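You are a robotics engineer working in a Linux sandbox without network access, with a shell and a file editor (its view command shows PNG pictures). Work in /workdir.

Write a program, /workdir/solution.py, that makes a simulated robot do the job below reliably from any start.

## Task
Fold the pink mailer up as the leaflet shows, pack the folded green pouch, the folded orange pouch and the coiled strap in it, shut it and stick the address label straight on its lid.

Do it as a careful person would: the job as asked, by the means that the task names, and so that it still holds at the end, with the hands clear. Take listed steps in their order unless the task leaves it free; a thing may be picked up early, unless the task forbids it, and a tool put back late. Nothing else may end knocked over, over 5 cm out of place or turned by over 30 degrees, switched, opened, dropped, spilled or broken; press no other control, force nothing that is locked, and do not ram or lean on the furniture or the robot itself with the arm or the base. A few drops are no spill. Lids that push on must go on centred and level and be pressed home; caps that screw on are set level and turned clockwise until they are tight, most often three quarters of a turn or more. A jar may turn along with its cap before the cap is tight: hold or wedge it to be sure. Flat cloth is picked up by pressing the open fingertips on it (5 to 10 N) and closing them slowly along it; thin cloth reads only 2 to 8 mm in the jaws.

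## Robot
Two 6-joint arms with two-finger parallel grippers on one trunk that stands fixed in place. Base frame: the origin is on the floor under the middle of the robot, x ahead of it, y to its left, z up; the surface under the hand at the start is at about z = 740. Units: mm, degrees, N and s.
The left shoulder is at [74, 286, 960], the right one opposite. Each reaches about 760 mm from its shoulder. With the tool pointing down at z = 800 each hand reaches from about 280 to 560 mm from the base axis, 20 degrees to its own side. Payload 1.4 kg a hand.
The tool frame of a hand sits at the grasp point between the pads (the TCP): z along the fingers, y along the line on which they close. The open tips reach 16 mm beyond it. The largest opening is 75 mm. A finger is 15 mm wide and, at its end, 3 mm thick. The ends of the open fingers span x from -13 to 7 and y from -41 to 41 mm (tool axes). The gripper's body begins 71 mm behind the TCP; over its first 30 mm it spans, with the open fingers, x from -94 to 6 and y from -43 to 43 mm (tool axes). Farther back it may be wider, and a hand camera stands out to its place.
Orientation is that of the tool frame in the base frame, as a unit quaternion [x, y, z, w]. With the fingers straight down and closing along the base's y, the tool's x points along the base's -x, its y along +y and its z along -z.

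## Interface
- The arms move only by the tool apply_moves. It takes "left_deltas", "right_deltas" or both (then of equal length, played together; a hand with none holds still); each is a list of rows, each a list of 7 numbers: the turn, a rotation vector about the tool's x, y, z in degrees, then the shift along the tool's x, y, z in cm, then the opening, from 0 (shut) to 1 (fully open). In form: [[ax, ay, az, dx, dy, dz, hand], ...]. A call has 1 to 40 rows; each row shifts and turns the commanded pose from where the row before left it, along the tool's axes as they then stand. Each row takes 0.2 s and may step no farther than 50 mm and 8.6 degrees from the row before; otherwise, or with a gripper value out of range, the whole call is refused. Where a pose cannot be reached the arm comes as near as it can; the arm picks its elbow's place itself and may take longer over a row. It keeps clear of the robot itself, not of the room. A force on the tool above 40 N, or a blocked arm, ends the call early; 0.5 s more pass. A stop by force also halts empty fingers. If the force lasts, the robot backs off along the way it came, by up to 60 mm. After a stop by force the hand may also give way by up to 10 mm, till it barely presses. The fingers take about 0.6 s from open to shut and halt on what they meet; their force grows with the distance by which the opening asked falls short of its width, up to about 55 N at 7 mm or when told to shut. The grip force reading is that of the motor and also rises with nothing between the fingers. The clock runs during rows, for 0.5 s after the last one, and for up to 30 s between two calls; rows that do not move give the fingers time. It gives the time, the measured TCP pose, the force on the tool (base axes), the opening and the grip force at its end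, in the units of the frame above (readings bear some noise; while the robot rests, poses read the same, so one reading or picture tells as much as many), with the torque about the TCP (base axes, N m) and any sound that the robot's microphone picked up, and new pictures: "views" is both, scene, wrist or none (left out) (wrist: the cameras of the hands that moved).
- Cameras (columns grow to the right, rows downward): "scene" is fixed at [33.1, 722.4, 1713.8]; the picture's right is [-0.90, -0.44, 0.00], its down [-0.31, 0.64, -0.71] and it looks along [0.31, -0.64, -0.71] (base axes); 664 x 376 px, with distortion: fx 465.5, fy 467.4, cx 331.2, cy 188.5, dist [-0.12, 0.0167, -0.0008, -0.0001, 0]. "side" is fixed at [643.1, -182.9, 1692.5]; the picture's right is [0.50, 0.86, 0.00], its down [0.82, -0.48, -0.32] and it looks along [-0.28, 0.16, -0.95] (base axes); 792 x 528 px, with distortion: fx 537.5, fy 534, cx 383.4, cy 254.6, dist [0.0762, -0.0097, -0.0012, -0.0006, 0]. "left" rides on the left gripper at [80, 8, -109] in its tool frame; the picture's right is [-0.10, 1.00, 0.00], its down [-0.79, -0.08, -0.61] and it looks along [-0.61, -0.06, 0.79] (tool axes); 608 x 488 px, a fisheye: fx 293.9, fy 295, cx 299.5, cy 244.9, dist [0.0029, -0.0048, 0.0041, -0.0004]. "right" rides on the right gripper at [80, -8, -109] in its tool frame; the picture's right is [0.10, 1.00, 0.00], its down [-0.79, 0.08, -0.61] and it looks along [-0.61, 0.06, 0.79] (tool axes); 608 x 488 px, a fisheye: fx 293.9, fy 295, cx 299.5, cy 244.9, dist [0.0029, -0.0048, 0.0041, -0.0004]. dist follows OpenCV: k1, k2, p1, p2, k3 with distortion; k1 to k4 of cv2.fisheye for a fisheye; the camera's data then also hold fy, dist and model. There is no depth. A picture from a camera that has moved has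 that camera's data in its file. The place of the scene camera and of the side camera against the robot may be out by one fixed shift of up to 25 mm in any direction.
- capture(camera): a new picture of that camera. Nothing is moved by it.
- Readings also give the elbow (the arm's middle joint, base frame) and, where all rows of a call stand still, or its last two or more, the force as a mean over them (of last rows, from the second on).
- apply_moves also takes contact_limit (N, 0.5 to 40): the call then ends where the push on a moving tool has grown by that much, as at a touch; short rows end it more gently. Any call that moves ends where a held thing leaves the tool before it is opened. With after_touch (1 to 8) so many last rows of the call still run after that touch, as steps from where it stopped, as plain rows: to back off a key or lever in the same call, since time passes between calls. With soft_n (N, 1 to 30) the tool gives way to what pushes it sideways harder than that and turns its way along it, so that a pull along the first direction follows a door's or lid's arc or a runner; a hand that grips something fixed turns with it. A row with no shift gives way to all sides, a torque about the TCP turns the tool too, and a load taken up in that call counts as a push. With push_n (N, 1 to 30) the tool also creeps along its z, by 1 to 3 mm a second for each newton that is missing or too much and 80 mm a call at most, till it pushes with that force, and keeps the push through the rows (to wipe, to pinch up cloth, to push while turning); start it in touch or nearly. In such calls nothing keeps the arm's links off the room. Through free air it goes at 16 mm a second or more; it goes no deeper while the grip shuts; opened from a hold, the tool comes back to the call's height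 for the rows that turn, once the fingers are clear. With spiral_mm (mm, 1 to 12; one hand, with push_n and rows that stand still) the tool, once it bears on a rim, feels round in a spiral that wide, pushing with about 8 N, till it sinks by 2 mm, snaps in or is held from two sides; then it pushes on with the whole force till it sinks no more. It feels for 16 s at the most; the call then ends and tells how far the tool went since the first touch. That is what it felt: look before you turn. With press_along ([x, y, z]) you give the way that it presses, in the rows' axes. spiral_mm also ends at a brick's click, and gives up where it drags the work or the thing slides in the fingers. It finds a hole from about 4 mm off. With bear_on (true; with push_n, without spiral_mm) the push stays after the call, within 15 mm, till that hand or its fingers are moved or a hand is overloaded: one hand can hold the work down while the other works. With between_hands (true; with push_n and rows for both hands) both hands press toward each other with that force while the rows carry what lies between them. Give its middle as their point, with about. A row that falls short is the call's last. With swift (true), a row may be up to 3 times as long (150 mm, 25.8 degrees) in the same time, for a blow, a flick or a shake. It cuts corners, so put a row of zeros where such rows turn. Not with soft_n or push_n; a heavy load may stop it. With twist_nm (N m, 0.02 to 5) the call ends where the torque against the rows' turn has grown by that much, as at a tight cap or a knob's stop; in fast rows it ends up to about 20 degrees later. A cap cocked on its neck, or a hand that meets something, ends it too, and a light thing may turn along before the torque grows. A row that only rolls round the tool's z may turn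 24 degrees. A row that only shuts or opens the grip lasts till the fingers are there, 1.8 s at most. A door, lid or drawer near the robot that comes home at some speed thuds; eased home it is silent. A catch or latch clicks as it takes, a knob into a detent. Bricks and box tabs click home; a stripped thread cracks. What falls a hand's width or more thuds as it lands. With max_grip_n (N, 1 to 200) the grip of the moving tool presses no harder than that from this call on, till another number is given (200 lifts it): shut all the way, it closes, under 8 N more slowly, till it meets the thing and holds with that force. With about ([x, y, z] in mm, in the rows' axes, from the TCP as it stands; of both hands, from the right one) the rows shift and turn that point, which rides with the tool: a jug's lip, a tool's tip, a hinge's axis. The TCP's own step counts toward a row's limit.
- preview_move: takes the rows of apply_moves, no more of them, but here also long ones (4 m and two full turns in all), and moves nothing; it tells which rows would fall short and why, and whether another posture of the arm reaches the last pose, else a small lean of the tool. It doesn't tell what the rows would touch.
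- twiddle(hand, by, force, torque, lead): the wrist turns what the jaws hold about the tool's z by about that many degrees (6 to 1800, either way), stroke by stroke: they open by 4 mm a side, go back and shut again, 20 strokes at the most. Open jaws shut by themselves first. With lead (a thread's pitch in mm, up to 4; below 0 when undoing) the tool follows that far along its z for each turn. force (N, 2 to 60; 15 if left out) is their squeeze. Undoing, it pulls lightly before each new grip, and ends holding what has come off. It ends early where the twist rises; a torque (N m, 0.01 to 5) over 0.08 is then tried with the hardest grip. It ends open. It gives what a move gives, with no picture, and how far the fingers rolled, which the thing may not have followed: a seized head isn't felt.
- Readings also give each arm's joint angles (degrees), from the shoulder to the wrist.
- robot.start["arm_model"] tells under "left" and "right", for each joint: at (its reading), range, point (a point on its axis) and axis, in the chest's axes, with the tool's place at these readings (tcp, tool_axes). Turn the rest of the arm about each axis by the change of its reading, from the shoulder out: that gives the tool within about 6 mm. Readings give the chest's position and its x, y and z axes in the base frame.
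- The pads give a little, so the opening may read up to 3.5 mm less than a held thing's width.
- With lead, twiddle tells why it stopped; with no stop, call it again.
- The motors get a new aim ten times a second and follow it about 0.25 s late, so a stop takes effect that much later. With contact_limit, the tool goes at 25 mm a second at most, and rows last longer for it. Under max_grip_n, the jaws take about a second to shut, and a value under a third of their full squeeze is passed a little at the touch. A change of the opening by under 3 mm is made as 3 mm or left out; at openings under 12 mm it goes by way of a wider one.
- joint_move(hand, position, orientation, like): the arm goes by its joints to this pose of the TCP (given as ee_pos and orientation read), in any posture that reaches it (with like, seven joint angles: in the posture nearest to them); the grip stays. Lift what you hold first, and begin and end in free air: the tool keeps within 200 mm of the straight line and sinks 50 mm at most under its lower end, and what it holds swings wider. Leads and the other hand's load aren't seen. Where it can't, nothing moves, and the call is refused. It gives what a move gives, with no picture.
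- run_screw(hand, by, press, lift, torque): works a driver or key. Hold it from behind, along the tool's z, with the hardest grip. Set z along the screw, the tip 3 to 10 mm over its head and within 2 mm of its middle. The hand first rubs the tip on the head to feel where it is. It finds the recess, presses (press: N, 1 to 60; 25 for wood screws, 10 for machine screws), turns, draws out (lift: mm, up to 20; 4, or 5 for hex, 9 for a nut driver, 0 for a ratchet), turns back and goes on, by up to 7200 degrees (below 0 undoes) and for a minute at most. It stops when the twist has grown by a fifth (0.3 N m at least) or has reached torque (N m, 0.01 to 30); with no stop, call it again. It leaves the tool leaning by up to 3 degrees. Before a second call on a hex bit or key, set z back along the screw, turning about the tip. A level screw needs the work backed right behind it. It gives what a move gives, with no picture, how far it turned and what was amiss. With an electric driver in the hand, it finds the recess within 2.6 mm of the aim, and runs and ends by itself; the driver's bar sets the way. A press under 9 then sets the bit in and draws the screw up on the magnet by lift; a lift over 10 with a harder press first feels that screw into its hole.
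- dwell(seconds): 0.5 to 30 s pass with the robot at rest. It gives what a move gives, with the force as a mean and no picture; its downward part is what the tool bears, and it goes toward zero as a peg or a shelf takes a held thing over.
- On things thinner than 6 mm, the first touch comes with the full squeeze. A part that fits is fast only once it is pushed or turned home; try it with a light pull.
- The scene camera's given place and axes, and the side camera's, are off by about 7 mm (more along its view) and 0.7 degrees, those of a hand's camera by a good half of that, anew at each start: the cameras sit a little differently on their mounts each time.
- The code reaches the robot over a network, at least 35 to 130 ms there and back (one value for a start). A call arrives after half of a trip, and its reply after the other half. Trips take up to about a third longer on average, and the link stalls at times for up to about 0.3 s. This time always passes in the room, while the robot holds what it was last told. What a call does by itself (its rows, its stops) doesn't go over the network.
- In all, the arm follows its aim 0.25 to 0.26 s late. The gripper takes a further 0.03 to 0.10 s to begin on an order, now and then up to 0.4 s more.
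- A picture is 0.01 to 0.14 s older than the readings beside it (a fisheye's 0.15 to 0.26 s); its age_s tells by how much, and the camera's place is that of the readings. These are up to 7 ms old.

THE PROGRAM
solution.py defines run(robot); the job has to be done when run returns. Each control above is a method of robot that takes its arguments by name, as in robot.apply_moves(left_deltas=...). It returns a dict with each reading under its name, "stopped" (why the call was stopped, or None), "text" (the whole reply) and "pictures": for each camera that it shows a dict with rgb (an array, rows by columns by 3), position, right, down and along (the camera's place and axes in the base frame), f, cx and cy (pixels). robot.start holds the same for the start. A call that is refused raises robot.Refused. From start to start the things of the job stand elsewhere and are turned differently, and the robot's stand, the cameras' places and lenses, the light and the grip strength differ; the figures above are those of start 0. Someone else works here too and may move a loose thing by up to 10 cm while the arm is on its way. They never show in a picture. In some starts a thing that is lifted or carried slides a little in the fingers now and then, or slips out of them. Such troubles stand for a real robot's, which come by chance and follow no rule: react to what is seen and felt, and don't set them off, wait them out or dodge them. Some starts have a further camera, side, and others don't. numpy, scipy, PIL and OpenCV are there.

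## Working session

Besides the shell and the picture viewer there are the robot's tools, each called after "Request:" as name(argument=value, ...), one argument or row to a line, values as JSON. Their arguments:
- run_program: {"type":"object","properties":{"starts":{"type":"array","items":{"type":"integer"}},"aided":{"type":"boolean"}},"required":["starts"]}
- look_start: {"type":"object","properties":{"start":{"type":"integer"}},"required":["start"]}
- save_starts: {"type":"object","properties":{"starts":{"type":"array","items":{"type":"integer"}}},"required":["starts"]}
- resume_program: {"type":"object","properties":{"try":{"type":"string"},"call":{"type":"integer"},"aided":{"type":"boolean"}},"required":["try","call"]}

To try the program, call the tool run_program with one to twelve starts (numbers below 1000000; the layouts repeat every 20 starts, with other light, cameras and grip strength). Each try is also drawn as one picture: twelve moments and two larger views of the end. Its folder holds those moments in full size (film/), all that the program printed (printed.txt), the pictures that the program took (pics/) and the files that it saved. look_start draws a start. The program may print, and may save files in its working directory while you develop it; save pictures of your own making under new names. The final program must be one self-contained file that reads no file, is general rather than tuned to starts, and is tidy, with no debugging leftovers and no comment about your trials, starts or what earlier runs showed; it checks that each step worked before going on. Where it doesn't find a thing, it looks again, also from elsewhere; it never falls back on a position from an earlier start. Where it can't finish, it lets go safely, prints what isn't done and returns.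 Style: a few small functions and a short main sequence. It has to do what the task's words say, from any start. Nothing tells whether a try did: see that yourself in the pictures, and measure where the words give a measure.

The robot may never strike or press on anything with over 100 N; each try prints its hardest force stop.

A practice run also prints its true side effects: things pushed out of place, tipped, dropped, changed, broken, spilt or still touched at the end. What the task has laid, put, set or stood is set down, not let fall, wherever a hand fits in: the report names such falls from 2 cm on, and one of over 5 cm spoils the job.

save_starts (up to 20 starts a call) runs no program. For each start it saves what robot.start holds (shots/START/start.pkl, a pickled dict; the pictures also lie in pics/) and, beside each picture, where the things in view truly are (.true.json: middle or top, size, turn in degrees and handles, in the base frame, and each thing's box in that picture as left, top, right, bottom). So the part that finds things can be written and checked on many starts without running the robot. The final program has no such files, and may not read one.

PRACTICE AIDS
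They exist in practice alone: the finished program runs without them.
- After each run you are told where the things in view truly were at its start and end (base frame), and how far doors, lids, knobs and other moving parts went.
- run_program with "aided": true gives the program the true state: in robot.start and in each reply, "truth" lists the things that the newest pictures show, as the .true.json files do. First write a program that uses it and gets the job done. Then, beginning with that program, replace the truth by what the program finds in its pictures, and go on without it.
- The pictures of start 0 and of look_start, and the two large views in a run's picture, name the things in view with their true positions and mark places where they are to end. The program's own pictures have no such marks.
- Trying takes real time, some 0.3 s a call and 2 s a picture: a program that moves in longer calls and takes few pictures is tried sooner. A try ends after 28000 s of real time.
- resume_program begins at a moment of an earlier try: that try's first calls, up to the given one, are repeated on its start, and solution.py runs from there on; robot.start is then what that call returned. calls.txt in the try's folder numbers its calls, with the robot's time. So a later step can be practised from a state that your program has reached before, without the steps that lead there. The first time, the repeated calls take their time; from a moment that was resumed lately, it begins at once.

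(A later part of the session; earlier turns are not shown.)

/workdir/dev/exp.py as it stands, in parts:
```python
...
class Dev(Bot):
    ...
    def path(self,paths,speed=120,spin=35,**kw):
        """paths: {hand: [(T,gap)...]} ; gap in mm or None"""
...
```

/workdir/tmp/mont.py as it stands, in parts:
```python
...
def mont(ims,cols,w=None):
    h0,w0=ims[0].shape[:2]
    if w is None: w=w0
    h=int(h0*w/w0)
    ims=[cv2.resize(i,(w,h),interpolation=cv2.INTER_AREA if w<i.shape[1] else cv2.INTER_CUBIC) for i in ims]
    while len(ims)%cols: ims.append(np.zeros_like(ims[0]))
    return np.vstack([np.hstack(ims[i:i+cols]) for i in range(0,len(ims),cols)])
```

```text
truly, parts that move: pink mailer front wall turns from 90 (shut) to 0 (open) degrees: 0 at the start, 0 to 147.6 on the way, 89.2 at the end; pink mailer left front ear turns from 90 (shut) to 0 (open) degrees: -0 at the start, -30.5 to 152.7 on the way, 89.5 at the end; pink mailer right inner wall turns from 90 (shut) to 0 (open) degrees: 0 at the start, 0 to 109.1 on the way, 94.8 at the end; pink mailer left outer wall turns from 90 (shut) to 0 (open) degrees: -0 at the start, -0.1 to 90.5 on the way, 89.6 at the end; pink mailer right wall top turns from 90 (shut) to 0 (open) degrees: 0 at the start, -0.1 to 98.1 on the way, 84.5 at the end; pink mailer right front ear turns from 90 (shut) to 0 (open) degrees: -0 at the start, -30.5 to 154.3 on the way, 89.5 at the end; pink mailer left wall top turns from 90 (shut) to 0 (open) degrees: 0 at the start, 0 to 98.7 on the way, 83.5 at the end; pink mailer back wall turns from 90 (shut) to 0 (open) degrees: -0 at the start, -0 to 149.2 on the way, 91.2 at the end
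The mailer is folded, packed, shut and labelled.

start 103: the program ran to its end; ended at 1037 s after 580 calls; force stops 0; side effects: none; picture: runs/109_start103/film.png
truly, at the start (base frame, mm): pink mailer middle [331.0, 190.0, 741.0], turned -98.0 degrees; folded green pouch middle [597.0, -19.0, 749.0], turned 33.0 degrees; pink mailer inside top [335.0, 189.0, 743.0], turned -98.0 degrees; folded orange pouch middle [414.0, -257.0, 749.0], turned 73.0 degrees; coiled strap middle [288.0, -168.0, 749.0], turned -82.0 degrees; address label middle [636.0, 461.0, 815.0], turned -56.0 degrees; pink mailer right inner wall middle [303.0, -2.0, 741.0], turned to 0.0 degrees (shut 90.0, open 0.0); pink mailer left outer wall middle [350.0, 315.0, 741.0], turned to -0.0 degrees (shut 90.0, open 0.0); pink mailer left back ear middle [433.0, 293.0, 741.0], turned to 0.0 degrees (shut 90.0, open 0.0); pink mailer right wall top middle [308.0, 31.0, 741.0], turned to 0.0 degrees (shut 90.0, open 0.0); pink mailer left wall top middle [355.0, 348.0, 741.0], turned to 0.0 degrees (shut 90.0, open 0.0); pink mailer back wall middle [417.0, 177.0, 741.0], turned to -0.0 degrees (shut 90.0, open 0.0); pink mailer left front ear middle [264.0, 318.0, 741.0], turned to -0.0 degrees (shut 90.0, open 0.0); pink mailer left inner wall middle [360.0, 381.0, 741.0], turned to 0.0 degrees (shut 90.0, open 0.0); pink mailer right outer wall middle [312.0, 64.0, 741.0], turned to -0.0 degrees (shut 90.0, open 0.0); pink mailer front wall middle [245.0, 202.0, 741.0], turned to 0.0 degrees (shut 90.0, open 0.0)
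truly, at the end (base frame, mm): pink mailer middle [403.0, 3.0, 741.0], turned -93.0 degrees; folded green pouch middle [414.0, 24.0, 752.0], turned 88.0 degrees; pink mailer inside top [407.0, 3.0, 743.0], turned -93.0 degrees; folded orange pouch middle [415.0, 27.0, 770.0], turned 87.0 degrees; coiled strap middle [413.0, -50.0, 752.0], turned 43.0 degrees; address label middle [402.0, -17.0, 802.0], turned -92.0 degrees; pink mailer left wall top middle [408.0, 96.0, 803.0], turned to 86.1 degrees (shut 90.0, open 0.0); pink mailer right wall top middle [399.0, -89.0, 803.0], turned to 86.5 degrees (shut 90.0, open 0.0); pink mailer left front ear middle [376.0, 97.0, 771.0], turned to 89.5 degrees (shut 90.0, open 0.0); pink mailer left outer wall middle [408.0, 99.0, 772.0], turned to 89.6 degrees (shut 90.0, open 0.0); pink mailer right outer wall middle [399.0, -93.0, 772.0], turned to 89.6 degrees (shut 90.0, open 0.0); pink mailer left lid wing middle [408.0, 87.0, 778.0], turned to 92.0 degrees (shut 90.0, open 0.0); pink mailer left inner wall middle [408.0, 92.0, 773.0], turned to 93.2 degrees (shut 90.0, open 0.0); pink mailer right lid wing middle [400.0, -79.0, 778.0], turned to 96.0 degrees (shut 90.0, open 0.0); pink mailer right front ear middle [367.0, -88.0, 771.0], turned to 89.5 degrees (shut 90.0, open 0.0); pink mailer right inner wall middle [399.0, -85.0, 773.0], turned to 92.9 degrees (shut 90.0, open 0.0)
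truly, parts that move: pink mailer right inner wall turns from 90 (shut) to 0 (open) degrees: 0 at the start, 0 to 106.2 on the way, 92.9 at the end; pink mailer left outer wall turns from 90 (shut) to 0 (open) degrees: -0 at the start, -0.1 to 90.5 on the way, 89.6 at the end; pink mailer left back ear turns from 90 (shut) to 0 (open) degrees: 0 at the start, -48.6 to 148.3 on the way, 89.5 at the end; pink mailer right wall top turns from 90 (shut) to 0 (open) degrees: 0 at the start, 0 to 99.5 on the way, 86.5 at the end; pink mailer left wall top turns from 90 (shut) to 0 (open) degrees: 0 at the start, 0 to 99.2 on the way, 86.1 at the end; pink mailer back wall turns from 90 (shut) to 0 (open) degrees: -0 at the start, -0 to 153.4 on the way, 91.2 at the end; pink mailer left front ear turns from 90 (shut) to 0 (open) degrees: -0 at the start, -28 to 157.9 on the way, 89.5 at the end; pink mailer left inner wall turns from 90 (shut) to 0 (open) degrees: 0 at the start, 0 to 106.7 on the way, 93.2 at the end
The mailer is folded, packed, shut and labelled.

start 104: the program ran to its end; ended at 1021 s after 610 calls; force stops 0; side effects: none; picture: runs/109_start104/film.png
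truly, at the start (base frame, mm): pink mailer middle [447.0, 63.0, 741.0], turned -76.0 degrees; folded green pouch middle [686.0, -60.0, 749.0], turned 18.0 degrees; pink mailer inside top [451.0, 64.0, 743.0], turned -76.0 degrees; folded orange pouch middle [635.0, -327.0, 749.0], turned 23.0 degrees; coiled strap middle [368.0, -268.0, 749.0], turned -122.0 degrees; address label middle [580.0, 397.0, 815.0], turned -115.0 degrees; pink mailer right front ear middle [393.0, -71.0, 741.0], turned to -0.0 degrees (shut 90.0, open 0.0); pink mailer left front ear middle [335.0, 156.0, 741.0], turned to -0.0 degrees (shut 90.0, open 0.0); pink mailer front wall middle [363.0, 42.0, 741.0], turned to 0.0 degrees (shut 90.0, open 0.0); pink mailer right wall top middle [487.0, -92.0, 741.0], turned to 0.0 degrees (shut 90.0, open 0.0); pink mailer right outer wall middle [479.0, -59.0, 741.0], turned to -0.0 degrees (shut 90.0, open 0.0); pink mailer right inner wall middle [495.0, -124.0, 741.0], turned to 0.0 degrees (shut 90.0, open 0.0); pink mailer left outer wall middle [416.0, 186.0, 741.0], turned to -0.0 degrees (shut 90.0, open 0.0); pink mailer left wall top middle [408.0, 219.0, 741.0], turned to 0.0 degrees (shut 90.0, open 0.0); pink mailer left inner wall middle [399.0, 251.0, 741.0], turned to 0.0 degrees (shut 90.0, open 0.0); pink mailer left back ear middle [501.0, 198.0, 741.0], turned to 0.0 degrees (shut 90.0, open 0.0)
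truly, at the end (base frame, mm): pink mailer middle [423.0, -3.0, 741.0], turned -102.0 degrees; folded green pouch middle [438.0, 13.0, 752.0], turned 80.0 degrees; pink mailer inside top [427.0, -4.0, 743.0], turned -102.0 degrees; folded orange pouch middle [435.0, 16.0, 770.0], turned 79.0 degrees; coiled strap middle [425.0, -59.0, 752.0], turned 33.0 degrees; address label middle [421.0, -25.0, 802.0], turned -101.0 degrees; pink mailer right wall top middle [404.0, -93.0, 803.0], turned to 84.0 degrees (shut 90.0, open 0.0); pink mailer left wall top middle [443.0, 88.0, 803.0], turned to 85.5 degrees (shut 90.0, open 0.0); pink mailer left front ear middle [412.0, 94.0, 771.0], turned to 89.5 degrees (shut 90.0, open 0.0); pink mailer right outer wall middle [403.0, -97.0, 772.0], turned to 89.6 degrees (shut 90.0, open 0.0); pink mailer right lid wing middle [406.0, -86.0, 778.0], turned to 89.7 degrees (shut 90.0, open 0.0); pink mailer right inner wall middle [405.0, -90.0, 773.0], turned to 95.2 degrees (shut 90.0, open 0.0); pink mailer right back ear middle [434.0, -100.0, 770.0], turned to 89.5 degrees (shut 90.0, open 0.0); pink mailer left outer wall middle [444.0, 91.0, 772.0], turned to 89.6 degrees (shut 90.0, open 0.0); pink mailer left lid wing middle [441.0, 78.0, 778.0], turned to 93.9 degrees (shut 90.0, open 0.0); pink mailer right front ear middle [373.0, -87.0, 771.0], turned to 89.5 degrees (shut 90.0, open 0.0)
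truly, parts that move: pink mailer right front ear turns from 90 (shut) to 0 (open) degrees: -0 at the start, -55.4 to 152.6 on the way, 89.5 at the end; pink mailer left front ear turns from 90 (shut) to 0 (open) degrees: -0 at the start, -55.4 to 153.4 on the way, 89.5 at the end; pink mailer front wall turns from 90 (shut) to 0 (open) degrees: 0 at the start, 0 to 154 on the way, 89.2 at the end; pink mailer right wall top turns from 90 (shut) to 0 (open) degrees: 0 at the start, 0 to 98.3 on the way, 84 at the end; pink mailer right outer wall turns from 90 (shut) to 0 (open) degrees: -0 at the start, -0.1 to 90.5 on the way, 89.6 at the end; pink mailer right inner wall turns from 90 (shut) to 0 (open) degrees: 0 at the start, 0 to 107.1 on the way, 95.2 at the end; pink mailer left outer wall turns from 90 (shut) to 0 (open) degrees: -0 at the start, -0.2 to 90.5 on the way, 89.6 at the end; pink mailer left wall top turns from 90 (shut) to 0 (open) degrees: 0 at the start, 0 to 98.8 on the way, 85.5 at the end
The mailer is folded, packed, shut and labelled.

start 105: the program ran to its end; ended at 1096 s after 641 calls; force stops 0; side effects: none; picture: runs/109_start105/film.png
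truly, at the start (base frame, mm): pink mailer middle [429.0, -98.0, 741.0], turned 22.0 degrees; folded green pouch middle [445.0, -383.0, 749.0], turned -138.0 degrees; pink mailer inside top [428.0, -94.0, 743.0], turned 22.0 degrees; folded orange pouch middle [319.0, -340.0, 749.0], turned 15.0 degrees; coiled strap middle [621.0, -200.0, 749.0], turned 158.0 degrees; address label middle [398.0, 289.0, 815.0], turned -101.0 degrees; pink mailer left lid wing middle [266.0, 23.0, 741.0], turned to 0.0 degrees (shut 90.0, open 0.0); pink mailer left front ear middle [352.0, -221.0, 741.0], turned to -0.0 degrees (shut 90.0, open 0.0); pink mailer left back ear middle [289.0, -62.0, 741.0], turned to 0.0 degrees (shut 90.0, open 0.0); pink mailer lid middle [365.0, 62.0, 741.0], turned to -0.0 degrees (shut 90.0, open 0.0); pink mailer tuck flap middle [335.0, 138.0, 741.0], turned to -0.0 degrees (shut 90.0, open 0.0); pink mailer left wall top middle [281.0, -157.0, 741.0], turned to 0.0 degrees (shut 90.0, open 0.0); pink mailer left outer wall middle [312.0, -145.0, 741.0], turned to -0.0 degrees (shut 90.0, open 0.0); pink mailer left inner wall middle [250.0, -170.0, 741.0], turned to 0.0 degrees (shut 90.0, open 0.0); pink mailer back wall middle [397.0, -17.0, 741.0], turned to -0.0 degrees (shut 90.0, open 0.0); pink mailer front wall middle [462.0, -178.0, 741.0], turned to 0.0 degrees (shut 90.0, open 0.0)
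truly, at the end (base frame, mm): pink mailer middle [431.0, -84.0, 741.0], turned -84.0 degrees; folded green pouch middle [440.0, -66.0, 752.0], turned -82.0 degrees; pink mailer inside top [435.0, -83.0, 743.0], turned -84.0 degrees; folded orange pouch middle [436.0, -64.0, 770.0], turned 97.0 degrees; coiled strap middle [450.0, -141.0, 752.0], turned -29.0 degrees; address label middle [435.0, -115.0, 802.0], turned -84.0 degrees; pink mailer left wall top middle [421.0, 9.0, 803.0], turned to 87.2 degrees (shut 90.0, open 0.0); pink mailer right wall top middle [441.0, -176.0, 803.0], turned to 89.5 degrees (shut 90.0, open 0.0); pink mailer left outer wall middle [421.0, 12.0, 772.0], turned to 89.6 degrees (shut 90.0, open 0.0); pink mailer right front ear middle [409.0, -179.0, 771.0], turned to 89.5 degrees (shut 90.0, open 0.0); pink mailer left lid wing middle [423.0, -2.0, 778.0], turned to 96.0 degrees (shut 90.0, open 0.0); pink mailer right outer wall middle [441.0, -179.0, 772.0], turned to 89.5 degrees (shut 90.0, open 0.0); pink mailer left front ear middle [389.0, 5.0, 771.0], turned to 89.5 degrees (shut 90.0, open 0.0); pink mailer left inner wall middle [422.0, 5.0, 773.0], turned to 92.1 degrees (shut 90.0, open 0.0); pink mailer right lid wing middle [441.0, -166.0, 778.0], turned to 94.4 degrees (shut 90.0, open 0.0); pink mailer right inner wall middle [441.0, -172.0, 773.0], turned to 89.8 degrees (shut 90.0, open 0.0)
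truly, parts that move: pink mailer left lid wing turns from 90 (shut) to 0 (open) degrees: 0 at the start, 0 to 169.3 on the way, 96 at the end; pink mailer left front ear turns from 90 (shut) to 0 (open) degrees: -0 at the start, -31.6 to 148.5 on the way, 89.5 at the end; pink mailer left back ear turns from 90 (shut) to 0 (open) degrees: 0 at the start, -32.6 to 149.9 on the way, 89.5 at the end; pink mailer lid turns from 90 (shut) to 0 (open) degrees: -0 at the start, -20.7 to 91.3 on the way, 91.2 at the end; pink mailer tuck flap turns from 90 (shut) to 0 (open) degrees: -0 at the start, -0 to 157.1 on the way, 88.6 at the end; pink mailer left wall top turns from 90 (shut) to 0 (open) degrees: 0 at the start, 0 to 97.5 on the way, 87.2 at the end; pink mailer left outer wall turns from 90 (shut) to 0 (open) degrees: -0 at the start, -0.2 to 91.3 on the way, 89.6 at the end; pink mailer left inner wall turns from 90 (shut) to 0 (open) degrees: 0 at the start, 0 to 111.8 on the way, 92.1 at the end
The mailer is folded, packed, shut and labelled.

start 106: the program ran to its end; ended at 997 s after 599 calls; force stops 0; side effects: none; picture: runs/109_start106/film.png
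truly, at the start (base frame, mm): pink mailer middle [347.0, 92.0, 741.0], turned -85.0 degrees; folded green pouch middle [486.0, -96.0, 749.0], turned -116.0 degrees; pink mailer inside top [351.0, 92.0, 743.0], turned -85.0 degrees; folded orange pouch middle [464.0, -235.0, 749.0], turned 79.0 degrees; coiled strap middle [638.0, -175.0, 749.0], turned 63.0 degrees; address label middle [531.0, 389.0, 815.0], turned -86.0 degrees; pink mailer front wall middle [260.0, 85.0, 741.0], turned to -0.0 degrees (shut 90.0, open 0.0); pink mailer left front ear middle [251.0, 202.0, 741.0], turned to -0.0 degrees (shut 90.0, open 0.0); pink mailer left outer wall middle [336.0, 218.0, 741.0], turned to -0.0 degrees (shut 90.0, open 0.0); pink mailer back wall middle [433.0, 99.0, 741.0], turned to -0.0 degrees (shut 90.0, open 0.0); pink mailer left wall top middle [333.0, 252.0, 741.0], turned to 0.0 degrees (shut 90.0, open 0.0); pink mailer left back ear middle [422.0, 216.0, 741.0], turned to 0.0 degrees (shut 90.0, open 0.0); pink mailer right front ear middle [271.0, -32.0, 741.0], turned to -0.0 degrees (shut 90.0, open 0.0); pink mailer right outer wall middle [357.0, -34.0, 741.0], turned to -0.0 degrees (shut 90.0, open 0.0); pink mailer left inner wall middle [330.0, 285.0, 741.0], turned to 0.0 degrees (shut 90.0, open 0.0); pink mailer right back ear middle [442.0, -18.0, 741.0], turned to 0.0 degrees (shut 90.0, open 0.0)
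truly, at the end (base frame, mm): pink mailer middle [408.0, 5.0, 741.0], turned -90.0 degrees; folded green pouch middle [417.0, 26.0, 752.0], turned -89.0 degrees; pink mailer inside top [412.0, 5.0, 743.0], turned -90.0 degrees; folded orange pouch middle [419.0, 26.0, 770.0], turned -94.0 degrees; coiled strap middle [421.0, -50.0, 752.0], turned -128.0 degrees; address label middle [403.0, -17.0, 802.0], turned -88.0 degrees; pink mailer right wall top middle [408.0, -88.0, 803.0], turned to 87.8 degrees (shut 90.0, open 0.0); pink mailer left wall top middle [408.0, 98.0, 803.0], turned to 88.1 degrees (shut 90.0, open 0.0); pink mailer right outer wall middle [408.0, -91.0, 772.0], turned to 89.6 degrees (shut 90.0, open 0.0); pink mailer left outer wall middle [408.0, 101.0, 772.0], turned to 89.5 degrees (shut 90.0, open 0.0); pink mailer left front ear middle [376.0, 98.0, 771.0], turned to 89.5 degrees (shut 90.0, open 0.0); pink mailer right front ear middle [376.0, -88.0, 771.0], turned to 89.5 degrees (shut 90.0, open 0.0); pink mailer right lid wing middle [409.0, -78.0, 778.0], turned to 93.5 degrees (shut 90.0, open 0.0); pink mailer left lid wing middle [409.0, 87.0, 778.0], turned to 96.1 degrees (shut 90.0, open 0.0); pink mailer right inner wall middle [408.0, -84.0, 773.0], turned to 91.5 degrees (shut 90.0, open 0.0); pink mailer left inner wall middle [408.0, 94.0, 773.0], turned to 91.2 degrees (shut 90.0, open 0.0)
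truly, parts that move: pink mailer front wall turns from 90 (shut) to 0 (open) degrees: -0 at the start, -0 to 145 on the way, 89.3 at the end; pink mailer left front ear turns from 90 (shut) to 0 (open) degrees: -0 at the start, -23.5 to 149.2 on the way, 89.5 at the end; pink mailer left outer wall turns from 90 (shut) to 0 (open) degrees: -0 at the start, -0.1 to 90.5 on the way, 89.5 at the end; pink mailer back wall turns from 90 (shut) to 0 (open) degrees: -0 at the start, -0 to 157 on the way, 91.1 at the end; pink mailer left wall top turns from 90 (shut) to 0 (open) degrees: 0 at the start, 0 to 97.6 on the way, 88.1 at the end; pink mailer left back ear turns from 90 (shut) to 0 (open) degrees: 0 at the start, -60.1 to 154.7 on the way, 89.5 at the end; pink mailer right front ear turns from 90 (shut) to 0 (open) degrees: -0 at the start, -23.5 to 152.3 on the way, 89.5 at the end; pink mailer right outer wall turns from 90 (shut) to 0 (open) degrees: -0 at the start, -0.1 to 90.5 on the way, 89.6 at the end
The mailer is folded, packed, shut and labelled.

start 107: the program ran to its end; ended at 1023 s after 597 calls; force stops 0; side effects: none; picture: runs/109_start107/film.png
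truly, at the start (base frame, mm): pink mailer middle [373.0, 73.0, 741.0], turned -71.0 degrees; folded green pouch middle [604.0, -192.0, 749.0], turned 157.0 degrees; pink mailer inside top [377.0, 74.0, 743.0], turned -71.0 degrees; folded orange pouch middle [429.0, -267.0, 749.0], turned 166.0 degrees; coiled strap middle [682.0, -69.0, 749.0], turned 79.0 degrees; address label middle [565.0, 396.0, 815.0], turned -108.0 degrees; pink mailer right front ear middle [330.0, -66.0, 741.0], turned to -0.0 degrees (shut 90.0, open 0.0); pink mailer right outer wall middle [414.0, -47.0, 741.0], turned to -0.0 degrees (shut 90.0, open 0.0); pink mailer right wall top middle [424.0, -79.0, 741.0], turned to 0.0 degrees (shut 90.0, open 0.0); pink mailer right inner wall middle [435.0, -111.0, 741.0], turned to 0.0 degrees (shut 90.0, open 0.0); pink mailer front wall middle [291.0, 45.0, 741.0], turned to 0.0 degrees (shut 90.0, open 0.0); pink mailer left front ear middle [254.0, 157.0, 741.0], turned to -0.0 degrees (shut 90.0, open 0.0); pink mailer left outer wall middle [332.0, 193.0, 741.0], turned to -0.0 degrees (shut 90.0, open 0.0); pink mailer left wall top middle [322.0, 225.0, 741.0], turned to 0.0 degrees (shut 90.0, open 0.0); pink mailer left inner wall middle [311.0, 256.0, 741.0], turned to 0.0 degrees (shut 90.0, open 0.0); pink mailer right back ear middle [492.0, -11.0, 741.0], turned to 0.0 degrees (shut 90.0, open 0.0)
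truly, at the end (base frame, mm): pink mailer middle [406.0, -1.0, 741.0], turned -97.0 degrees; folded green pouch middle [420.0, 18.0, 752.0], turned -94.0 degrees; pink mailer inside top [410.0, -2.0, 743.0], turned -97.0 degrees; folded orange pouch middle [416.0, 21.0, 770.0], turned -95.0 degrees; coiled strap middle [413.0, -56.0, 752.0], turned -117.0 degrees; address label middle [396.0, -26.0, 802.0], turned -94.0 degrees; pink mailer right wall top middle [395.0, -93.0, 803.0], turned to 85.6 degrees (shut 90.0, open 0.0); pink mailer left wall top middle [417.0, 91.0, 803.0], turned to 84.0 degrees (shut 90.0, open 0.0); pink mailer right outer wall middle [395.0, -97.0, 772.0], turned to 89.6 degrees (shut 90.0, open 0.0); pink mailer right lid wing middle [397.0, -85.0, 778.0], turned to 91.1 degrees (shut 90.0, open 0.0); pink mailer right inner wall middle [395.0, -90.0, 773.0], turned to 93.7 degrees (shut 90.0, open 0.0); pink mailer right front ear middle [363.0, -90.0, 771.0], turned to 89.5 degrees (shut 90.0, open 0.0); pink mailer right back ear middle [426.0, -97.0, 770.0], turned to 89.5 degrees (shut 90.0, open 0.0); pink mailer left front ear middle [386.0, 94.0, 771.0], turned to 89.5 degrees (shut 90.0, open 0.0); pink mailer left outer wall middle [418.0, 94.0, 772.0], turned to 89.6 degrees (shut 90.0, open 0.0); pink mailer left lid wing middle [417.0, 80.0, 778.0], turned to 96.0 degrees (shut 90.0, open 0.0)
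truly, parts that move: pink mailer right front ear turns from 90 (shut) to 0 (open) degrees: -0 at the start, -25.6 to 148.9 on the way, 89.5 at the end; pink mailer right outer wall turns from 90 (shut) to 0 (open) degrees: -0 at the start, -0.1 to 90.5 on the way, 89.6 at the end; pink mailer right wall top turns from 90 (shut) to 0 (open) degrees: 0 at the start, 0 to 99.5 on the way, 85.6 at the end; pink mailer right inner wall turns from 90 (shut) to 0 (open) degrees: 0 at the start, 0 to 110.4 on the way, 93.7 at the end; pink mailer front wall turns from 90 (shut) to 0 (open) degrees: 0 at the start, -0.1 to 145.6 on the way, 89.3 at the end; pink mailer left front ear turns from 90 (shut) to 0 (open) degrees: -0 at the start, -25.6 to 157.1 on the way, 89.5 at the end; pink mailer left outer wall turns from 90 (shut) to 0 (open) degrees: -0 at the start, -0.1 to 90.4 on the way, 89.6 at the end; pink mailer left wall top turns from 90 (shut) to 0 (open) degrees: 0 at the start, 0 to 98.6 on the way, 84 at the end
The mailer is folded, packed, shut and labelled.

start 108: the program ran to its end; ended at 821 s after 530 calls; force stops 0; side effects: none; picture: runs/109_start108/film.png
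truly, at the start (base frame, mm): pink mailer middle [270.0, 82.0, 741.0], turned -106.0 degrees; folded green pouch middle [364.0, -282.0, 749.0], turned 103.0 degrees; pink mailer inside top [274.0, 81.0, 743.0], turned -106.0 degrees; folded orange pouch middle [226.0, -296.0, 749.0], turned 157.0 degrees; coiled strap middle [231.0, -198.0, 749.0], turned -46.0 degrees; address label middle [428.0, 273.0, 815.0], turned -83.0 degrees; pink mailer back wall middle [354.0, 59.0, 741.0], turned to -0.0 degrees (shut 90.0, open 0.0); pink mailer left back ear middle [385.0, 172.0, 741.0], turned to 0.0 degrees (shut 90.0, open 0.0); pink mailer lid middle [436.0, 36.0, 741.0], turned to -0.0 degrees (shut 90.0, open 0.0); pink mailer left outer wall middle [305.0, 204.0, 741.0], turned to -0.0 degrees (shut 90.0, open 0.0); pink mailer right back ear middle [321.0, -54.0, 741.0], turned to 0.0 degrees (shut 90.0, open 0.0); pink mailer front wall middle [187.0, 106.0, 741.0], turned to 0.0 degrees (shut 90.0, open 0.0); pink mailer right outer wall middle [236.0, -39.0, 741.0], turned to -0.0 degrees (shut 90.0, open 0.0); pink mailer left lid wing middle [466.0, 138.0, 741.0], turned to 0.0 degrees (shut 90.0, open 0.0); pink mailer left wall top middle [314.0, 237.0, 741.0], turned to 0.0 degrees (shut 90.0, open 0.0); pink mailer left front ear middle [220.0, 219.0, 741.0], turned to -0.0 degrees (shut 90.0, open 0.0)
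truly, at the end (base frame, mm): pink mailer middle [398.0, -63.0, 741.0], turned -91.0 degrees; folded green pouch middle [407.0, -42.0, 752.0], turned -88.0 degrees; pink mailer inside top [402.0, -63.0, 743.0], turned -91.0 degrees; folded orange pouch middle [324.0, -384.0, 749.0], turned -137.0 degrees; coiled strap middle [363.0, -487.0, 749.0], turned -90.0 degrees; address label middle [428.0, 273.0, 815.0], turned -83.0 degrees; pink mailer right lid wing middle [453.0, -171.0, 858.0], turned to 0.0 degrees (shut 90.0, open 0.0); pink mailer left lid wing middle [457.0, 43.0, 858.0], turned to 1.2 degrees (shut 90.0, open 0.0); pink mailer right wall top middle [396.0, -156.0, 803.0], turned to 82.7 degrees (shut 90.0, open 0.0); pink mailer left wall top middle [399.0, 30.0, 803.0], turned to 90.3 degrees (shut 90.0, open 0.0); pink mailer right outer wall middle [396.0, -159.0, 772.0], turned to 89.6 degrees (shut 90.0, open 0.0); pink mailer left front ear middle [368.0, 30.0, 771.0], turned to 89.5 degrees (shut 90.0, open 0.0); pink mailer left outer wall middle [399.0, 33.0, 772.0], turned to 89.5 degrees (shut 90.0, open 0.0); pink mailer right inner wall middle [396.0, -152.0, 773.0], turned to 96.5 degrees (shut 90.0, open 0.0); pink mailer right front ear middle [364.0, -155.0, 771.0], turned to 89.5 degrees (shut 90.0, open 0.0); pink mailer left inner wall middle [399.0, 26.0, 772.0], turned to 89.0 degrees (shut 90.0, open 0.0)
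truly, parts that move: pink mailer back wall turns from 90 (shut) to 0 (open) degrees: -0 at the start, -0 to 149.8 on the way, 89.3 at the end; pink mailer left back ear turns from 90 (shut) to 0 (open) degrees: 0 at the start, -34.6 to 153 on the way, 89.5 at the end; pink mailer lid turns from 90 (shut) to 0 (open) degrees: -0 at the start, -0.1 to 10.3 on the way, 0.3 at the end; pink mailer left outer wall turns from 90 (shut) to 0 (open) degrees: -0 at the start, -0.1 to 90.6 on the way, 89.5 at the end; pink mailer right back ear turns from 90 (shut) to 0 (open) degrees: 0 at the start, -34.6 to 146.7 on the way, 89.5 at the end; pink mailer front wall turns from 90 (shut) to 0 (open) degrees: 0 at the start, 0 to 150.5 on the way, 90 at the end; pink mailer right outer wall turns from 90 (shut) to 0 (open) degrees: -0 at the start, -0.1 to 90.5 on the way, 89.6 at the end; pink mailer left lid wing turns from 90 (shut) to 0 (open) degrees: 0 at the start, 0 to 4 on the way, 1.2 at the end
pack the green pouch: could not find the green pouch
pack the green pouch: could not find the green pouch
pack the green pouch: could not find the green pouch
pack the green pouch: could not find the green pouch
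Stopped: could not pack the green pouch. Not done: pack, close mailer, label mailer, check lid.

start 109: the program ran to its end; ended at 1033 s after 611 calls; force stops 0; side effects: none; picture: runs/109_start109/film.png
truly, at the start (base frame, mm): pink mailer middle [310.0, 214.0, 741.0], turned -94.0 degrees; folded green pouch middle [414.0, -67.0, 749.0], turned -103.0 degrees; pink mailer inside top [314.0, 214.0, 743.0], turned -94.0 degrees; folded orange pouch middle [514.0, -87.0, 749.0], turned 99.0 degrees; coiled strap middle [216.0, -46.0, 749.0], turned -65.0 degrees; address label middle [409.0, 485.0, 815.0], turned -86.0 degrees; pink mailer left outer wall middle [320.0, 340.0, 741.0], turned to -0.0 degrees (shut 90.0, open 0.0); pink mailer left front ear middle [233.0, 338.0, 741.0], turned to -0.0 degrees (shut 90.0, open 0.0); pink mailer front wall middle [224.0, 221.0, 741.0], turned to 0.0 degrees (shut 90.0, open 0.0); pink mailer left wall top middle [322.0, 374.0, 741.0], turned to 0.0 degrees (shut 90.0, open 0.0); pink mailer left back ear middle [404.0, 325.0, 741.0], turned to 0.0 degrees (shut 90.0, open 0.0); pink mailer back wall middle [397.0, 208.0, 741.0], turned to -0.0 degrees (shut 90.0, open 0.0); pink mailer left inner wall middle [325.0, 407.0, 741.0], turned to 0.0 degrees (shut 90.0, open 0.0); pink mailer right front ear middle [216.0, 103.0, 741.0], turned to -0.0 degrees (shut 90.0, open 0.0); pink mailer right outer wall middle [301.0, 88.0, 741.0], turned to -0.0 degrees (shut 90.0, open 0.0); pink mailer left lid wing middle [491.0, 308.0, 741.0], turned to 0.0 degrees (shut 90.0, open 0.0)
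truly, at the end (base frame, mm): pink mailer middle [410.0, 15.0, 741.0], turned -92.0 degrees; folded green pouch middle [420.0, 39.0, 752.0], turned -91.0 degrees; pink mailer inside top [414.0, 15.0, 743.0], turned -92.0 degrees; folded orange pouch middle [417.0, 40.0, 770.0], turned -91.0 degrees; coiled strap middle [421.0, -37.0, 752.0], turned 101.0 degrees; address label middle [408.0, -6.0, 802.0], turned -92.0 degrees; pink mailer right wall top middle [407.0, -77.0, 803.0], turned to 90.0 degrees (shut 90.0, open 0.0); pink mailer left wall top middle [413.0, 108.0, 803.0], turned to 87.6 degrees (shut 90.0, open 0.0); pink mailer right outer wall middle [407.0, -81.0, 772.0], turned to 89.5 degrees (shut 90.0, open 0.0); pink mailer right lid wing middle [408.0, -68.0, 778.0], turned to 93.4 degrees (shut 90.0, open 0.0); pink mailer right front ear middle [375.0, -76.0, 771.0], turned to 89.5 degrees (shut 90.0, open 0.0); pink mailer left front ear middle [382.0, 109.0, 771.0], turned to 89.5 degrees (shut 90.0, open 0.0); pink mailer right inner wall middle [407.0, -74.0, 773.0], turned to 89.3 degrees (shut 90.0, open 0.0); pink mailer left outer wall middle [414.0, 111.0, 772.0], turned to 89.6 degrees (shut 90.0, open 0.0); pink mailer left lid wing middle [414.0, 98.0, 778.0], turned to 93.4 degrees (shut 90.0, open 0.0); pink mailer left inner wall middle [413.0, 104.0, 773.0], turned to 91.7 degrees (shut 90.0, open 0.0)
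truly, parts that move: pink mailer left outer wall turns from 90 (shut) to 0 (open) degrees: -0 at the start, -0.1 to 90.4 on the way, 89.6 at the end; pink mailer left front ear turns from 90 (shut) to 0 (open) degrees: -0 at the start, -40.1 to 155.6 on the way, 89.5 at the end; pink mailer front wall turns from 90 (shut) to 0 (open) degrees: 0 at the start, 0 to 150 on the way, 89.3 at the end; pink mailer left wall top turns from 90 (shut) to 0 (open) degrees: 0 at the start, 0 to 99.2 on the way, 87.6 at the end; pink mailer left back ear turns from 90 (shut) to 0 (open) degrees: 0 at the start, -33.5 to 154.2 on the way, 89.5 at the end; pink mailer back wall turns from 90 (shut) to 0 (open) degrees: -0 at the start, -0 to 149.7 on the way, 91.1 at the end; pink mailer left inner wall turns from 90 (shut) to 0 (open) degrees: 0 at the start, 0 to 109.8 on the way, 91.7 at the end; pink mailer right front ear turns from 90 (shut) to 0 (open) degrees: -0 at the start, -40.1 to 155.4 on the way, 89.5 at the end
The mailer is folded, packed, shut and labelled.

start 110: the program ran to its end; ended at 748 s after 434 calls; force stops 1, the hardest at 40 N; side effects: none; picture: runs/109_start110/film.png
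truly, at the start (base frame, mm): pink mailer middle [313.0, 71.0, 741.0], turned -98.0 degrees; folded green pouch middle [635.0, -221.0, 749.0], turned 103.0 degrees; pink mailer inside top [317.0, 70.0, 743.0], turned -98.0 degrees; folded orange pouch middle [494.0, -282.0, 749.0], turned -168.0 degrees; coiled strap middle [522.0, -165.0, 749.0], turned -100.0 degrees; address label middle [445.0, 348.0, 815.0], turned -122.0 degrees; pink mailer back wall middle [399.0, 58.0, 741.0], turned to -0.0 degrees (shut 90.0, open 0.0); pink mailer front wall middle [227.0, 83.0, 741.0], turned to 0.0 degrees (shut 90.0, open 0.0); pink mailer left outer wall middle [331.0, 196.0, 741.0], turned to -0.0 degrees (shut 90.0, open 0.0); pink mailer left back ear middle [414.0, 175.0, 741.0], turned to 0.0 degrees (shut 90.0, open 0.0); pink mailer left front ear middle [245.0, 199.0, 741.0], turned to -0.0 degrees (shut 90.0, open 0.0); pink mailer left wall top middle [336.0, 229.0, 741.0], turned to 0.0 degrees (shut 90.0, open 0.0); pink mailer right outer wall middle [295.0, -55.0, 741.0], turned to -0.0 degrees (shut 90.0, open 0.0); pink mailer left inner wall middle [340.0, 262.0, 741.0], turned to 0.0 degrees (shut 90.0, open 0.0); pink mailer right back ear middle [381.0, -58.0, 741.0], turned to 0.0 degrees (shut 90.0, open 0.0); pink mailer right front ear middle [211.0, -33.0, 741.0], turned to -0.0 degrees (shut 90.0, open 0.0)
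truly, at the end (base frame, mm): pink mailer middle [432.0, -80.0, 741.0], turned -96.0 degrees; folded green pouch middle [392.0, -398.0, 749.0], turned -179.0 degrees; pink mailer inside top [436.0, -80.0, 743.0], turned -96.0 degrees; folded orange pouch middle [499.0, -380.0, 749.0], turned -158.0 degrees; coiled strap middle [469.0, -484.0, 749.0], turned -76.0 degrees; address label middle [445.0, 348.0, 815.0], turned -122.0 degrees; pink mailer left wall top middle [445.0, 53.0, 793.0], turned to 34.2 degrees (shut 90.0, open 0.0); pink mailer left inner wall middle [442.0, 25.0, 805.0], turned to 76.7 degrees (shut 90.0, open 0.0); pink mailer right lid wing middle [481.0, -192.0, 858.0], turned to 0.3 degrees (shut 90.0, open 0.0); pink mailer right inner wall middle [413.0, -272.0, 746.0], turned to 7.7 degrees (shut 90.0, open 0.0); pink mailer left front ear middle [408.0, 17.0, 772.0], turned to 86.6 degrees (shut 90.0, open 0.0); pink mailer right front ear middle [390.0, -170.0, 772.0], turned to 88.2 degrees (shut 90.0, open 0.0); pink mailer right wall top middle [416.0, -240.0, 742.0], turned to 0.1 degrees (shut 90.0, open 0.0); pink mailer left outer wall middle [443.0, 34.0, 766.0], turned to 51.9 degrees (shut 90.0, open 0.0); pink mailer left lid wing middle [502.0, 21.0, 858.0], turned to 0.7 degrees (shut 90.0, open 0.0); pink mailer right outer wall middle [420.0, -206.0, 742.0], turned to 0.0 degrees (shut 90.0, open 0.0)
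truly, parts that move: pink mailer back wall turns from 90 (shut) to 0 (open) degrees: -0 at the start, -0 to 153.5 on the way, 88.2 at the end; pink mailer front wall turns from 90 (shut) to 0 (open) degrees: 0 at the start, 0 to 146.9 on the way, 87 at the end; pink mailer left outer wall turns from 90 (shut) to 0 (open) degrees: -0 at the start, -0.5 to 90.5 on the way, 51.9 at the end; pink mailer left back ear turns from 90 (shut) to 0 (open) degrees: 0 at the start, -48.9 to 153.2 on the way, 85.5 at the end; pink mailer left front ear turns from 90 (shut) to 0 (open) degrees: -0 at the start, -27.9 to 154.9 on the way, 86.6 at the end; pink mailer left wall top turns from 90 (shut) to 0 (open) degrees: 0 at the start, -1.4 to 61 on the way, 34.2 at the end; pink mailer right outer wall turns from 90 (shut) to 0 (open) degrees: -0 at the start, -0.1 to 0.6 on the way, 0 at the end; pink mailer left inner wall turns from 90 (shut) to 0 (open) degrees: 0 at the start, 0 to 134.7 on the way, 76.7 at the end
roll a side over: stopped in row 9 (right hand): the force on the tool passed its limit at 40 N (the readings are from after the stop); the commanded pose is now the measured one
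Stopped: could not roll a side over. Not done: fold sides, pack, close mailer, label mailer, check lid.

start 111: the program ran to its end; ended at 1055 s after 621 calls; force stops 0; side effects: none; picture: runs/109_start111/film.png
truly, at the start (base frame, mm): pink mailer middle [441.0, 37.0, 741.0], turned -71.0 degrees; folded green pouch middle [677.0, -193.0, 749.0], turned -27.0 degrees; pink mailer inside top [445.0, 39.0, 743.0], turned -71.0 degrees; folded orange pouch middle [480.0, -387.0, 749.0], turned -152.0 degrees; coiled strap middle [487.0, -268.0, 749.0], turned -118.0 degrees; address label middle [625.0, 338.0, 815.0], turned -78.0 degrees; pink mailer left front ear middle [321.0, 119.0, 741.0], turned to -0.0 degrees (shut 90.0, open 0.0); pink mailer left outer wall middle [399.0, 157.0, 741.0], turned to -0.0 degrees (shut 90.0, open 0.0); pink mailer left wall top middle [388.0, 189.0, 741.0], turned to 0.0 degrees (shut 90.0, open 0.0); pink mailer front wall middle [359.0, 8.0, 741.0], turned to 0.0 degrees (shut 90.0, open 0.0); pink mailer left inner wall middle [377.0, 220.0, 741.0], turned to 0.0 degrees (shut 90.0, open 0.0); pink mailer left back ear middle [483.0, 177.0, 741.0], turned to 0.0 degrees (shut 90.0, open 0.0); pink mailer right front ear middle [399.0, -102.0, 741.0], turned to -0.0 degrees (shut 90.0, open 0.0); pink mailer back wall middle [523.0, 66.0, 741.0], turned to -0.0 degrees (shut 90.0, open 0.0); pink mailer right outer wall middle [483.0, -82.0, 741.0], turned to -0.0 degrees (shut 90.0, open 0.0); pink mailer right wall top middle [494.0, -114.0, 741.0], turned to 0.0 degrees (shut 90.0, open 0.0)
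truly, at the end (base frame, mm): pink mailer middle [396.0, -8.0, 741.0], turned -93.0 degrees; folded green pouch middle [411.0, 15.0, 752.0], turned 86.0 degrees; pink mailer inside top [400.0, -9.0, 743.0], turned -93.0 degrees; folded orange pouch middle [406.0, 14.0, 770.0], turned -91.0 degrees; coiled strap middle [405.0, -59.0, 752.0], turned 48.0 degrees; address label middle [395.0, -26.0, 802.0], turned -94.0 degrees; pink mailer right wall top middle [390.0, -101.0, 803.0], turned to 86.0 degrees (shut 90.0, open 0.0); pink mailer left wall top middle [401.0, 84.0, 803.0], turned to 87.9 degrees (shut 90.0, open 0.0); pink mailer left front ear middle [369.0, 86.0, 771.0], turned to 89.5 degrees (shut 90.0, open 0.0); pink mailer left outer wall middle [401.0, 87.0, 772.0], turned to 89.6 degrees (shut 90.0, open 0.0); pink mailer right outer wall middle [390.0, -104.0, 772.0], turned to 89.6 degrees (shut 90.0, open 0.0); pink mailer left lid wing middle [401.0, 73.0, 778.0], turned to 96.2 degrees (shut 90.0, open 0.0); pink mailer right lid wing middle [391.0, -90.0, 778.0], turned to 96.2 degrees (shut 90.0, open 0.0); pink mailer right front ear middle [358.0, -99.0, 771.0], turned to 89.5 degrees (shut 90.0, open 0.0); pink mailer right inner wall middle [390.0, -97.0, 773.0], turned to 93.3 degrees (shut 90.0, open 0.0); pink mailer left inner wall middle [401.0, 80.0, 773.0], turned to 91.4 degrees (shut 90.0, open 0.0)
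truly, parts that move: pink mailer left front ear turns from 90 (shut) to 0 (open) degrees: -0 at the start, -39.1 to 156.7 on the way, 89.5 at the end; pink mailer left outer wall turns from 90 (shut) to 0 (open) degrees: -0 at the start, -0.1 to 90.4 on the way, 89.6 at the end; pink mailer left wall top turns from 90 (shut) to 0 (open) degrees: 0 at the start, 0 to 99.4 on the way, 87.9 at the end; pink mailer front wall turns from 90 (shut) to 0 (open) degrees: 0 at the start, 0 to 149.6 on the way, 89.2 at the end; pink mailer left inner wall turns from 90 (shut) to 0 (open) degrees: 0 at the start, 0 to 110 on the way, 91.4 at the end; pink mailer left back ear turns from 90 (shut) to 0 (open) degrees: 0 at the start, -36.6 to 152.8 on the way, 89.5 at the end; pink mailer right front ear turns from 90 (shut) to 0 (open) degrees: -0 at the start, -39.1 to 154.7 on the way, 89.5 at the end; pink mailer back wall turns from 90 (shut) to 0 (open) degrees: -0 at the start, -0.1 to 150.3 on the way, 91.2 at the end
The mailer is folded, packed, shut and labelled.
```

```bash
cd /workdir; sed -n '/^def pick/,$p' src/d_place.py; ls runs/109_start108/pics | tail -30 | tr '\n' ' '; tail -5 runs/109_start108/calls.txt
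```

```text
def pick(job, name, packable):
    """Look at an item from close above, grip it, and return its frame and the grip."""
    for _ in range(4):
        choice = choose_grip(job, name, packable)
        if choice is None:
            raise Trouble(f"no grip on the {name} is within reach")
        frame, grip = choice
        job.travel(RIGHT, item_way(job, frame, grip, 75, grip.opening), max_grip_n=200)
        score, seen = find_exactly(name, [job.view(RIGHT)], job.things[name], 130)
        if score < 0.4:
            job.go(RIGHT, raised(job.arms[RIGHT].goal, 80))
            locate(job, name)
            continue
        before, job.things[name] = job.things[name], seen
        turn = 0 if name == "strap" else (yaw_of(inv(before) @ seen) + 90) % 180 - 90
        frame = pose(rot(Z, turn) @ frame[:3, :3], seen[:3, 3])
        if apart(before, seen)[0] < 25 and abs(turn) < 12 and job.arms[RIGHT].reaches(item_way(job, frame, grip, 0, grip.opening), 2, True):
            job.go(RIGHT, *[item_way(job, frame, grip, z, grip.opening) for z in (40, 20)])
            job.go(RIGHT, item_way(job, frame, grip, 0, grip.opening), speed=60)
            width = 2 * ITEMS[name].half_size[1]
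            job.go(RIGHT, *[item_way(job, frame, grip, 0, width)._replace(gap=0)] * 6, max_grip_n=20)
            if holds(job, name):
                return frame, grip
            job.go(RIGHT, *[item_way(job, frame, grip, z, grip.opening) for z in (0, 0, 0, 75)], max_grip_n=200)
    raise Trouble(f"could not grip the {name}")


def holds(job, name):
    return -14 < job.gap(RIGHT) - 2 * ITEMS[name].half_size[1] < 8


def carried(job, name, frame, grip, z):
    return item_way(job, frame, grip, z, 2 * ITEMS[name].half_size[1])._replace(gap=0)


def item_clearance(job, points):
    """How far points are from all that the mailer and the hands will sweep."""
    if "tray" in job.done:
        return outside([(-120, 190, -90, 120)], job.box, points)
    return np.min([outside(ITEM_ROOM, frame, points) for frame in (*slide_path(job)[::2], *job.stations)], 0)


def well_placed(job, name):
    a, b = ITEMS[name].half_size
    corners = place(job.things[name], block((-a, a), (-b, b), [0]))
    return item_clearance(job, corners).min() > 0 and choose_grip(job, name, True) is not None


def swivel(job, name):
    """Push one end of a far pouch away, so that its other end swings round within reach."""
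    thing = job.things[name]
    away = unit((thing[:3, 3] - job.arms[RIGHT].points[0]) * (1, 1, 0))
    signs, R = np.sign(away @ thing[:3, :2]), aim(1.3 * away - Z, np.cross(away, Z))

    def at(angle, z):
        point = place(thing, (*signs * ((-25, 0) + 63 * polar(angle) + 25 * polar(angle - 90)), z))
        return Way(pose(R, point - R @ TIP), 0, NO_LOAD)

    job.travel(RIGHT, at(-18, 70))
    job.go(RIGHT, *[at(angle, 8) for angle in (-18, 0, 16, 32, 50)], at(25, 10), at(10, 80), speed=60)
    job.things[name] = thing @ hinge(-25 * signs[0] * X, Z, 48 * signs.prod())


def set_aside(job, name):
    """Carry an item low over the table to a free spot from which it can be packed."""
    if name != "strap" and choose_grip(job, name, False) is None:
        swivel(job, name)
    frame, grip = pick(job, name, False)
    shoulder, spots = job.arms[RIGHT].points[0], job.table.spots
    reach = np.linalg.norm((spots - shoulder)[:, :2], axis=1)
    room = np.min([np.linalg.norm(spots - job.things[other][:3, 3], axis=1) for other in ITEMS if other != name], 0)
    costs = 10 * np.maximum(58 - item_clearance(job, spots), 0) + np.linalg.norm(spots - frame[:3, 3], axis=1) / 4 + np.maximum(reach - 460, 0)
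    usable = (room > 105) & (reach < 590) & (spots[:, 1] < job.box[1, 3])
    targets = (flat(*spot[:2], np.degrees(np.arctan2(*(shoulder - spot)[1::-1])) + turn)
               for spot in spots[usable][np.argsort(costs[usable])] for turn in (30, 60))
    target = next((T for T in targets if all(job.arms[RIGHT].reaches(item_way(job, T, g, z, 75), 10)
                                             for g in (grip, Grip(22, 10, 0, 75)) for z in (0, 70))), frame)
    job.go(RIGHT, carried(job, name, frame, grip, 42), speed=80)
    if holds(job, name):
        job.travel(RIGHT, carried(job, name, target, grip, 42))
        job.things[name] = target
    if holds(job, name):
        job.go(RIGHT, carried(job, name, target, grip, 1), speed=60)
    low = job.arms[RIGHT].goal._replace(gap=grip.opening)
    job.go(RIGHT, low, low, low, raised(low, 80), max_grip_n=200)
    score, seen = find_exactly(name, [job.view(RIGHT)], job.things[name], 130)
    job.things[name] = seen
    if score < 0.4:
        job.go(RIGHT, raised(low, 160))
        locate(job, name)


def make_room(job):
    """Move the items out of the way and slide the blank to where both hands can work on it."""
    choose_stations(job)
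    for name in sorted(ITEMS, key=lambda name: job.things[name][1, 3]):
        until(job, f"set the {name} aside", lambda: well_placed(job, name), set_aside, name)
    job.go(RIGHT, raised(job.arms[RIGHT].goal, max(0, 140 - job.tip(RIGHT)[2])))
    job.look(RIGHT)
    slack = iter((1, 1, 1, 1.3, 1.6, 2, 2.6))
    until(job, "slide the blank", lambda: at_station(job, next(slack)), slide_blank, tries=6)
    calibrate(job)
    job.views = []
    job.rest(RIGHT)


def pack_item(job, name):
    """Set an item down in the tray, with the jaws across it and the hand clear of the lid."""
    if choose_grip(job, name, True) is None:
        set_aside(job, name)
    frame, grip = pick(job, name, True)
    item, tilted = ITEMS[name], grip._replace(tilt=16)

    def over(z, u=item.u):
        v = np.interp(item.floor + z, (3, 23, 50, 85), (11, 8, -3, -8))
        return carried(job, name, job.box @ flat(u, v, 0, item.floor), tilted, z)

    top = 88 - item.floor
    job.go(RIGHT, carried(job, name, frame, grip, 26), speed=80)
    if holds(job, name):
        job.travel(RIGHT, over(top, 185))
    if holds(job, name):
        job.go(RIGHT, over(top))
    if holds(job, name):
        job.go(RIGHT, over(50 - item.floor), over(20), speed=80)
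        job.go(RIGHT, over(0), speed=40)
        job.go(RIGHT, *[over(z)._replace(gap=job.gap(RIGHT) + 9) for z in (0, 0, 0, 0, 20, 50 - item.floor)], speed=60)
    else:
        job.go(RIGHT, raised(job.arms[RIGHT].goal, max(0, 100 - job.tip(RIGHT)[2])))
    job.travel(RIGHT, over(top + 10, item.u + 10)._replace(gap=66), max_grip_n=200)
    score, seen = find_exactly(name, [job.view(RIGHT)], job.box @ flat(item.u, 0, 0, item.floor), 90)
    inside = score > 0.25 and outside([(-70, 70, -36, 36)], job.box, seen[None, :3, 3])[0] < 0
    job.look(RIGHT)
    if inside:
        job.things[name] = seen
        job.done.add(name)
    else:
        locate(job, name)

534_right.json 534_right.png 537_right.json 537_right.png 538_scene.json 538_scene.png 539_side.json 539_side.png 542_right.json 542_right.png 545_right.json 545_right.png 553_right.json 553_right.png 556_right.json 556_right.png 560_right.json 560_right.png 563_right.json 563_right.png 564_scene.json 564_scene.png 565_side.json 565_side.png 569_right.json 569_right.png 572_right.json 572_right.png 579_right.json 579_right.png 526 818.5 s joint_move
527 819.3 s apply_moves
528 819.4 s capture
529 820.3 s joint_move
530 821.1 s joint_move
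```

```bash
cd /workdir; ls -l --time-style=full-iso runs/109_start105/film.png runs/109_start108/film.png | cut -c24-; for S in 108 110; do ls runs/109_start$S/pics/*.png | sed 's/.*\///; s/.png//' | tail -32 | tr '\n' ' '; echo; done; python - <<'EOF'
import glob,cv2,sys
sys.path.insert(0,'/workdir/tmp'); from mont import mont
def pics(S): return sorted(glob.glob(f'/workdir/runs/109_start{S}/pics/*.png'))
P=pics(108); i=[k for k,f in enumerate(P) if 'scene' in f and int(f.split('/')[-1][:3])>300][0]
Q=pics(110); j=[k for k,f in enumerate(Q)]
fs=P[i-5:i-1]+Q[-8:]
ims=[]
for f in fs:
    im=cv2.resize(cv2.imread(f),(608,488)); cv2.putText(im,f.split('start')[1][:3]+':'+f.split('/')[-1][:7],(5,25),0,0.9,(0,0,255),2); ims.append(im)
cv2.imwrite('/workdir/tmp/o.png',mont(ims,4,440))
EOF
sed -n '335,434p' runs/109_start110/calls.txt | awk '{printf "%s:%s%s ", $1,$2,($4=="apply_moves"?"":"("substr($4,1,3)")")}'
```

```text
t 1478596 1970-01-01 00:00:00.000000000 +0000 runs/109_start105/film.png
t 1532445 1970-01-01 00:00:00.000000000 +0000 runs/109_start108/film.png
475_right 479_right 483_right 484_scene 485_side 488_right 491_right 501_right 504_right 508_right 511_right 512_scene 513_side 516_right 519_right 526_right 529_right 534_right 537_right 538_scene 539_side 542_right 545_right 553_right 556_right 560_right 563_right 564_scene 565_side 569_right 572_right 579_right 
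108_right 119_right 123_right 136_right 151_right 156_right 159_right 163_right 166_right 169_right 174_left 177_left 180_left 183_left 188_left 192_right 205_right 227_left 249_right 271_right 279_right 300_left 318_left 320_right 342_right 344_left 365_left 380_left 420_left 436_left 455_right 483_left 
335:575.0 336:576.2 337:578.6 338:581.7 339:583.5 340:585.2 341:587.0 342:590.6 343:592.0 344:593.4 345:594.8 346:598.3 347:599.7 348:602.7 349:605.1 350:606.1 351:607.2 352:608.6 353:609.6 354:610.7 355:611.9 356:613.0 357:616.3 358:617.6 359:619.8 360:621.4 361:622.8 362:624.3 363:625.9 364:627.3 365:631.0 366:632.6 367:634.4 368:636.8 369:639.3 370:640.0 371:640.8 372:640.9(cap) 373:643.4 374:644.5 375:646.9 376:649.9 377:651.4 378:653.6 379:655.7 380:659.0 381:660.4 382:661.9 383:663.7 384:666.1 385:668.5 386:669.2 387:669.3(cap) 388:671.8 389:673.0 390:675.4 391:678.4 392:679.7 393:681.9 394:684.0 395:686.5 396:687.2(joi) 397:689.6 398:690.8 399:693.2 400:694.0(joi) 401:696.1 402:697.7 403:700.1 404:700.9 405:701.0(cap) 406:703.6 407:704.7 408:707.2 409:710.2 410:711.5 411:713.7 412:715.8 413:718.4 414:720.4 415:721.8 416:723.9 417:725.5 418:726.9 419:728.5 420:730.1 421:731.5 422:734.6 423:736.2 424:738.0 425:740.4 426:741.2(joi) 427:742.0 428:744.0 429:744.7(joi) 430:745.5 431:746.3 432:746.4(cap) 433:747.2(joi) 434:748.0(joi) 
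```

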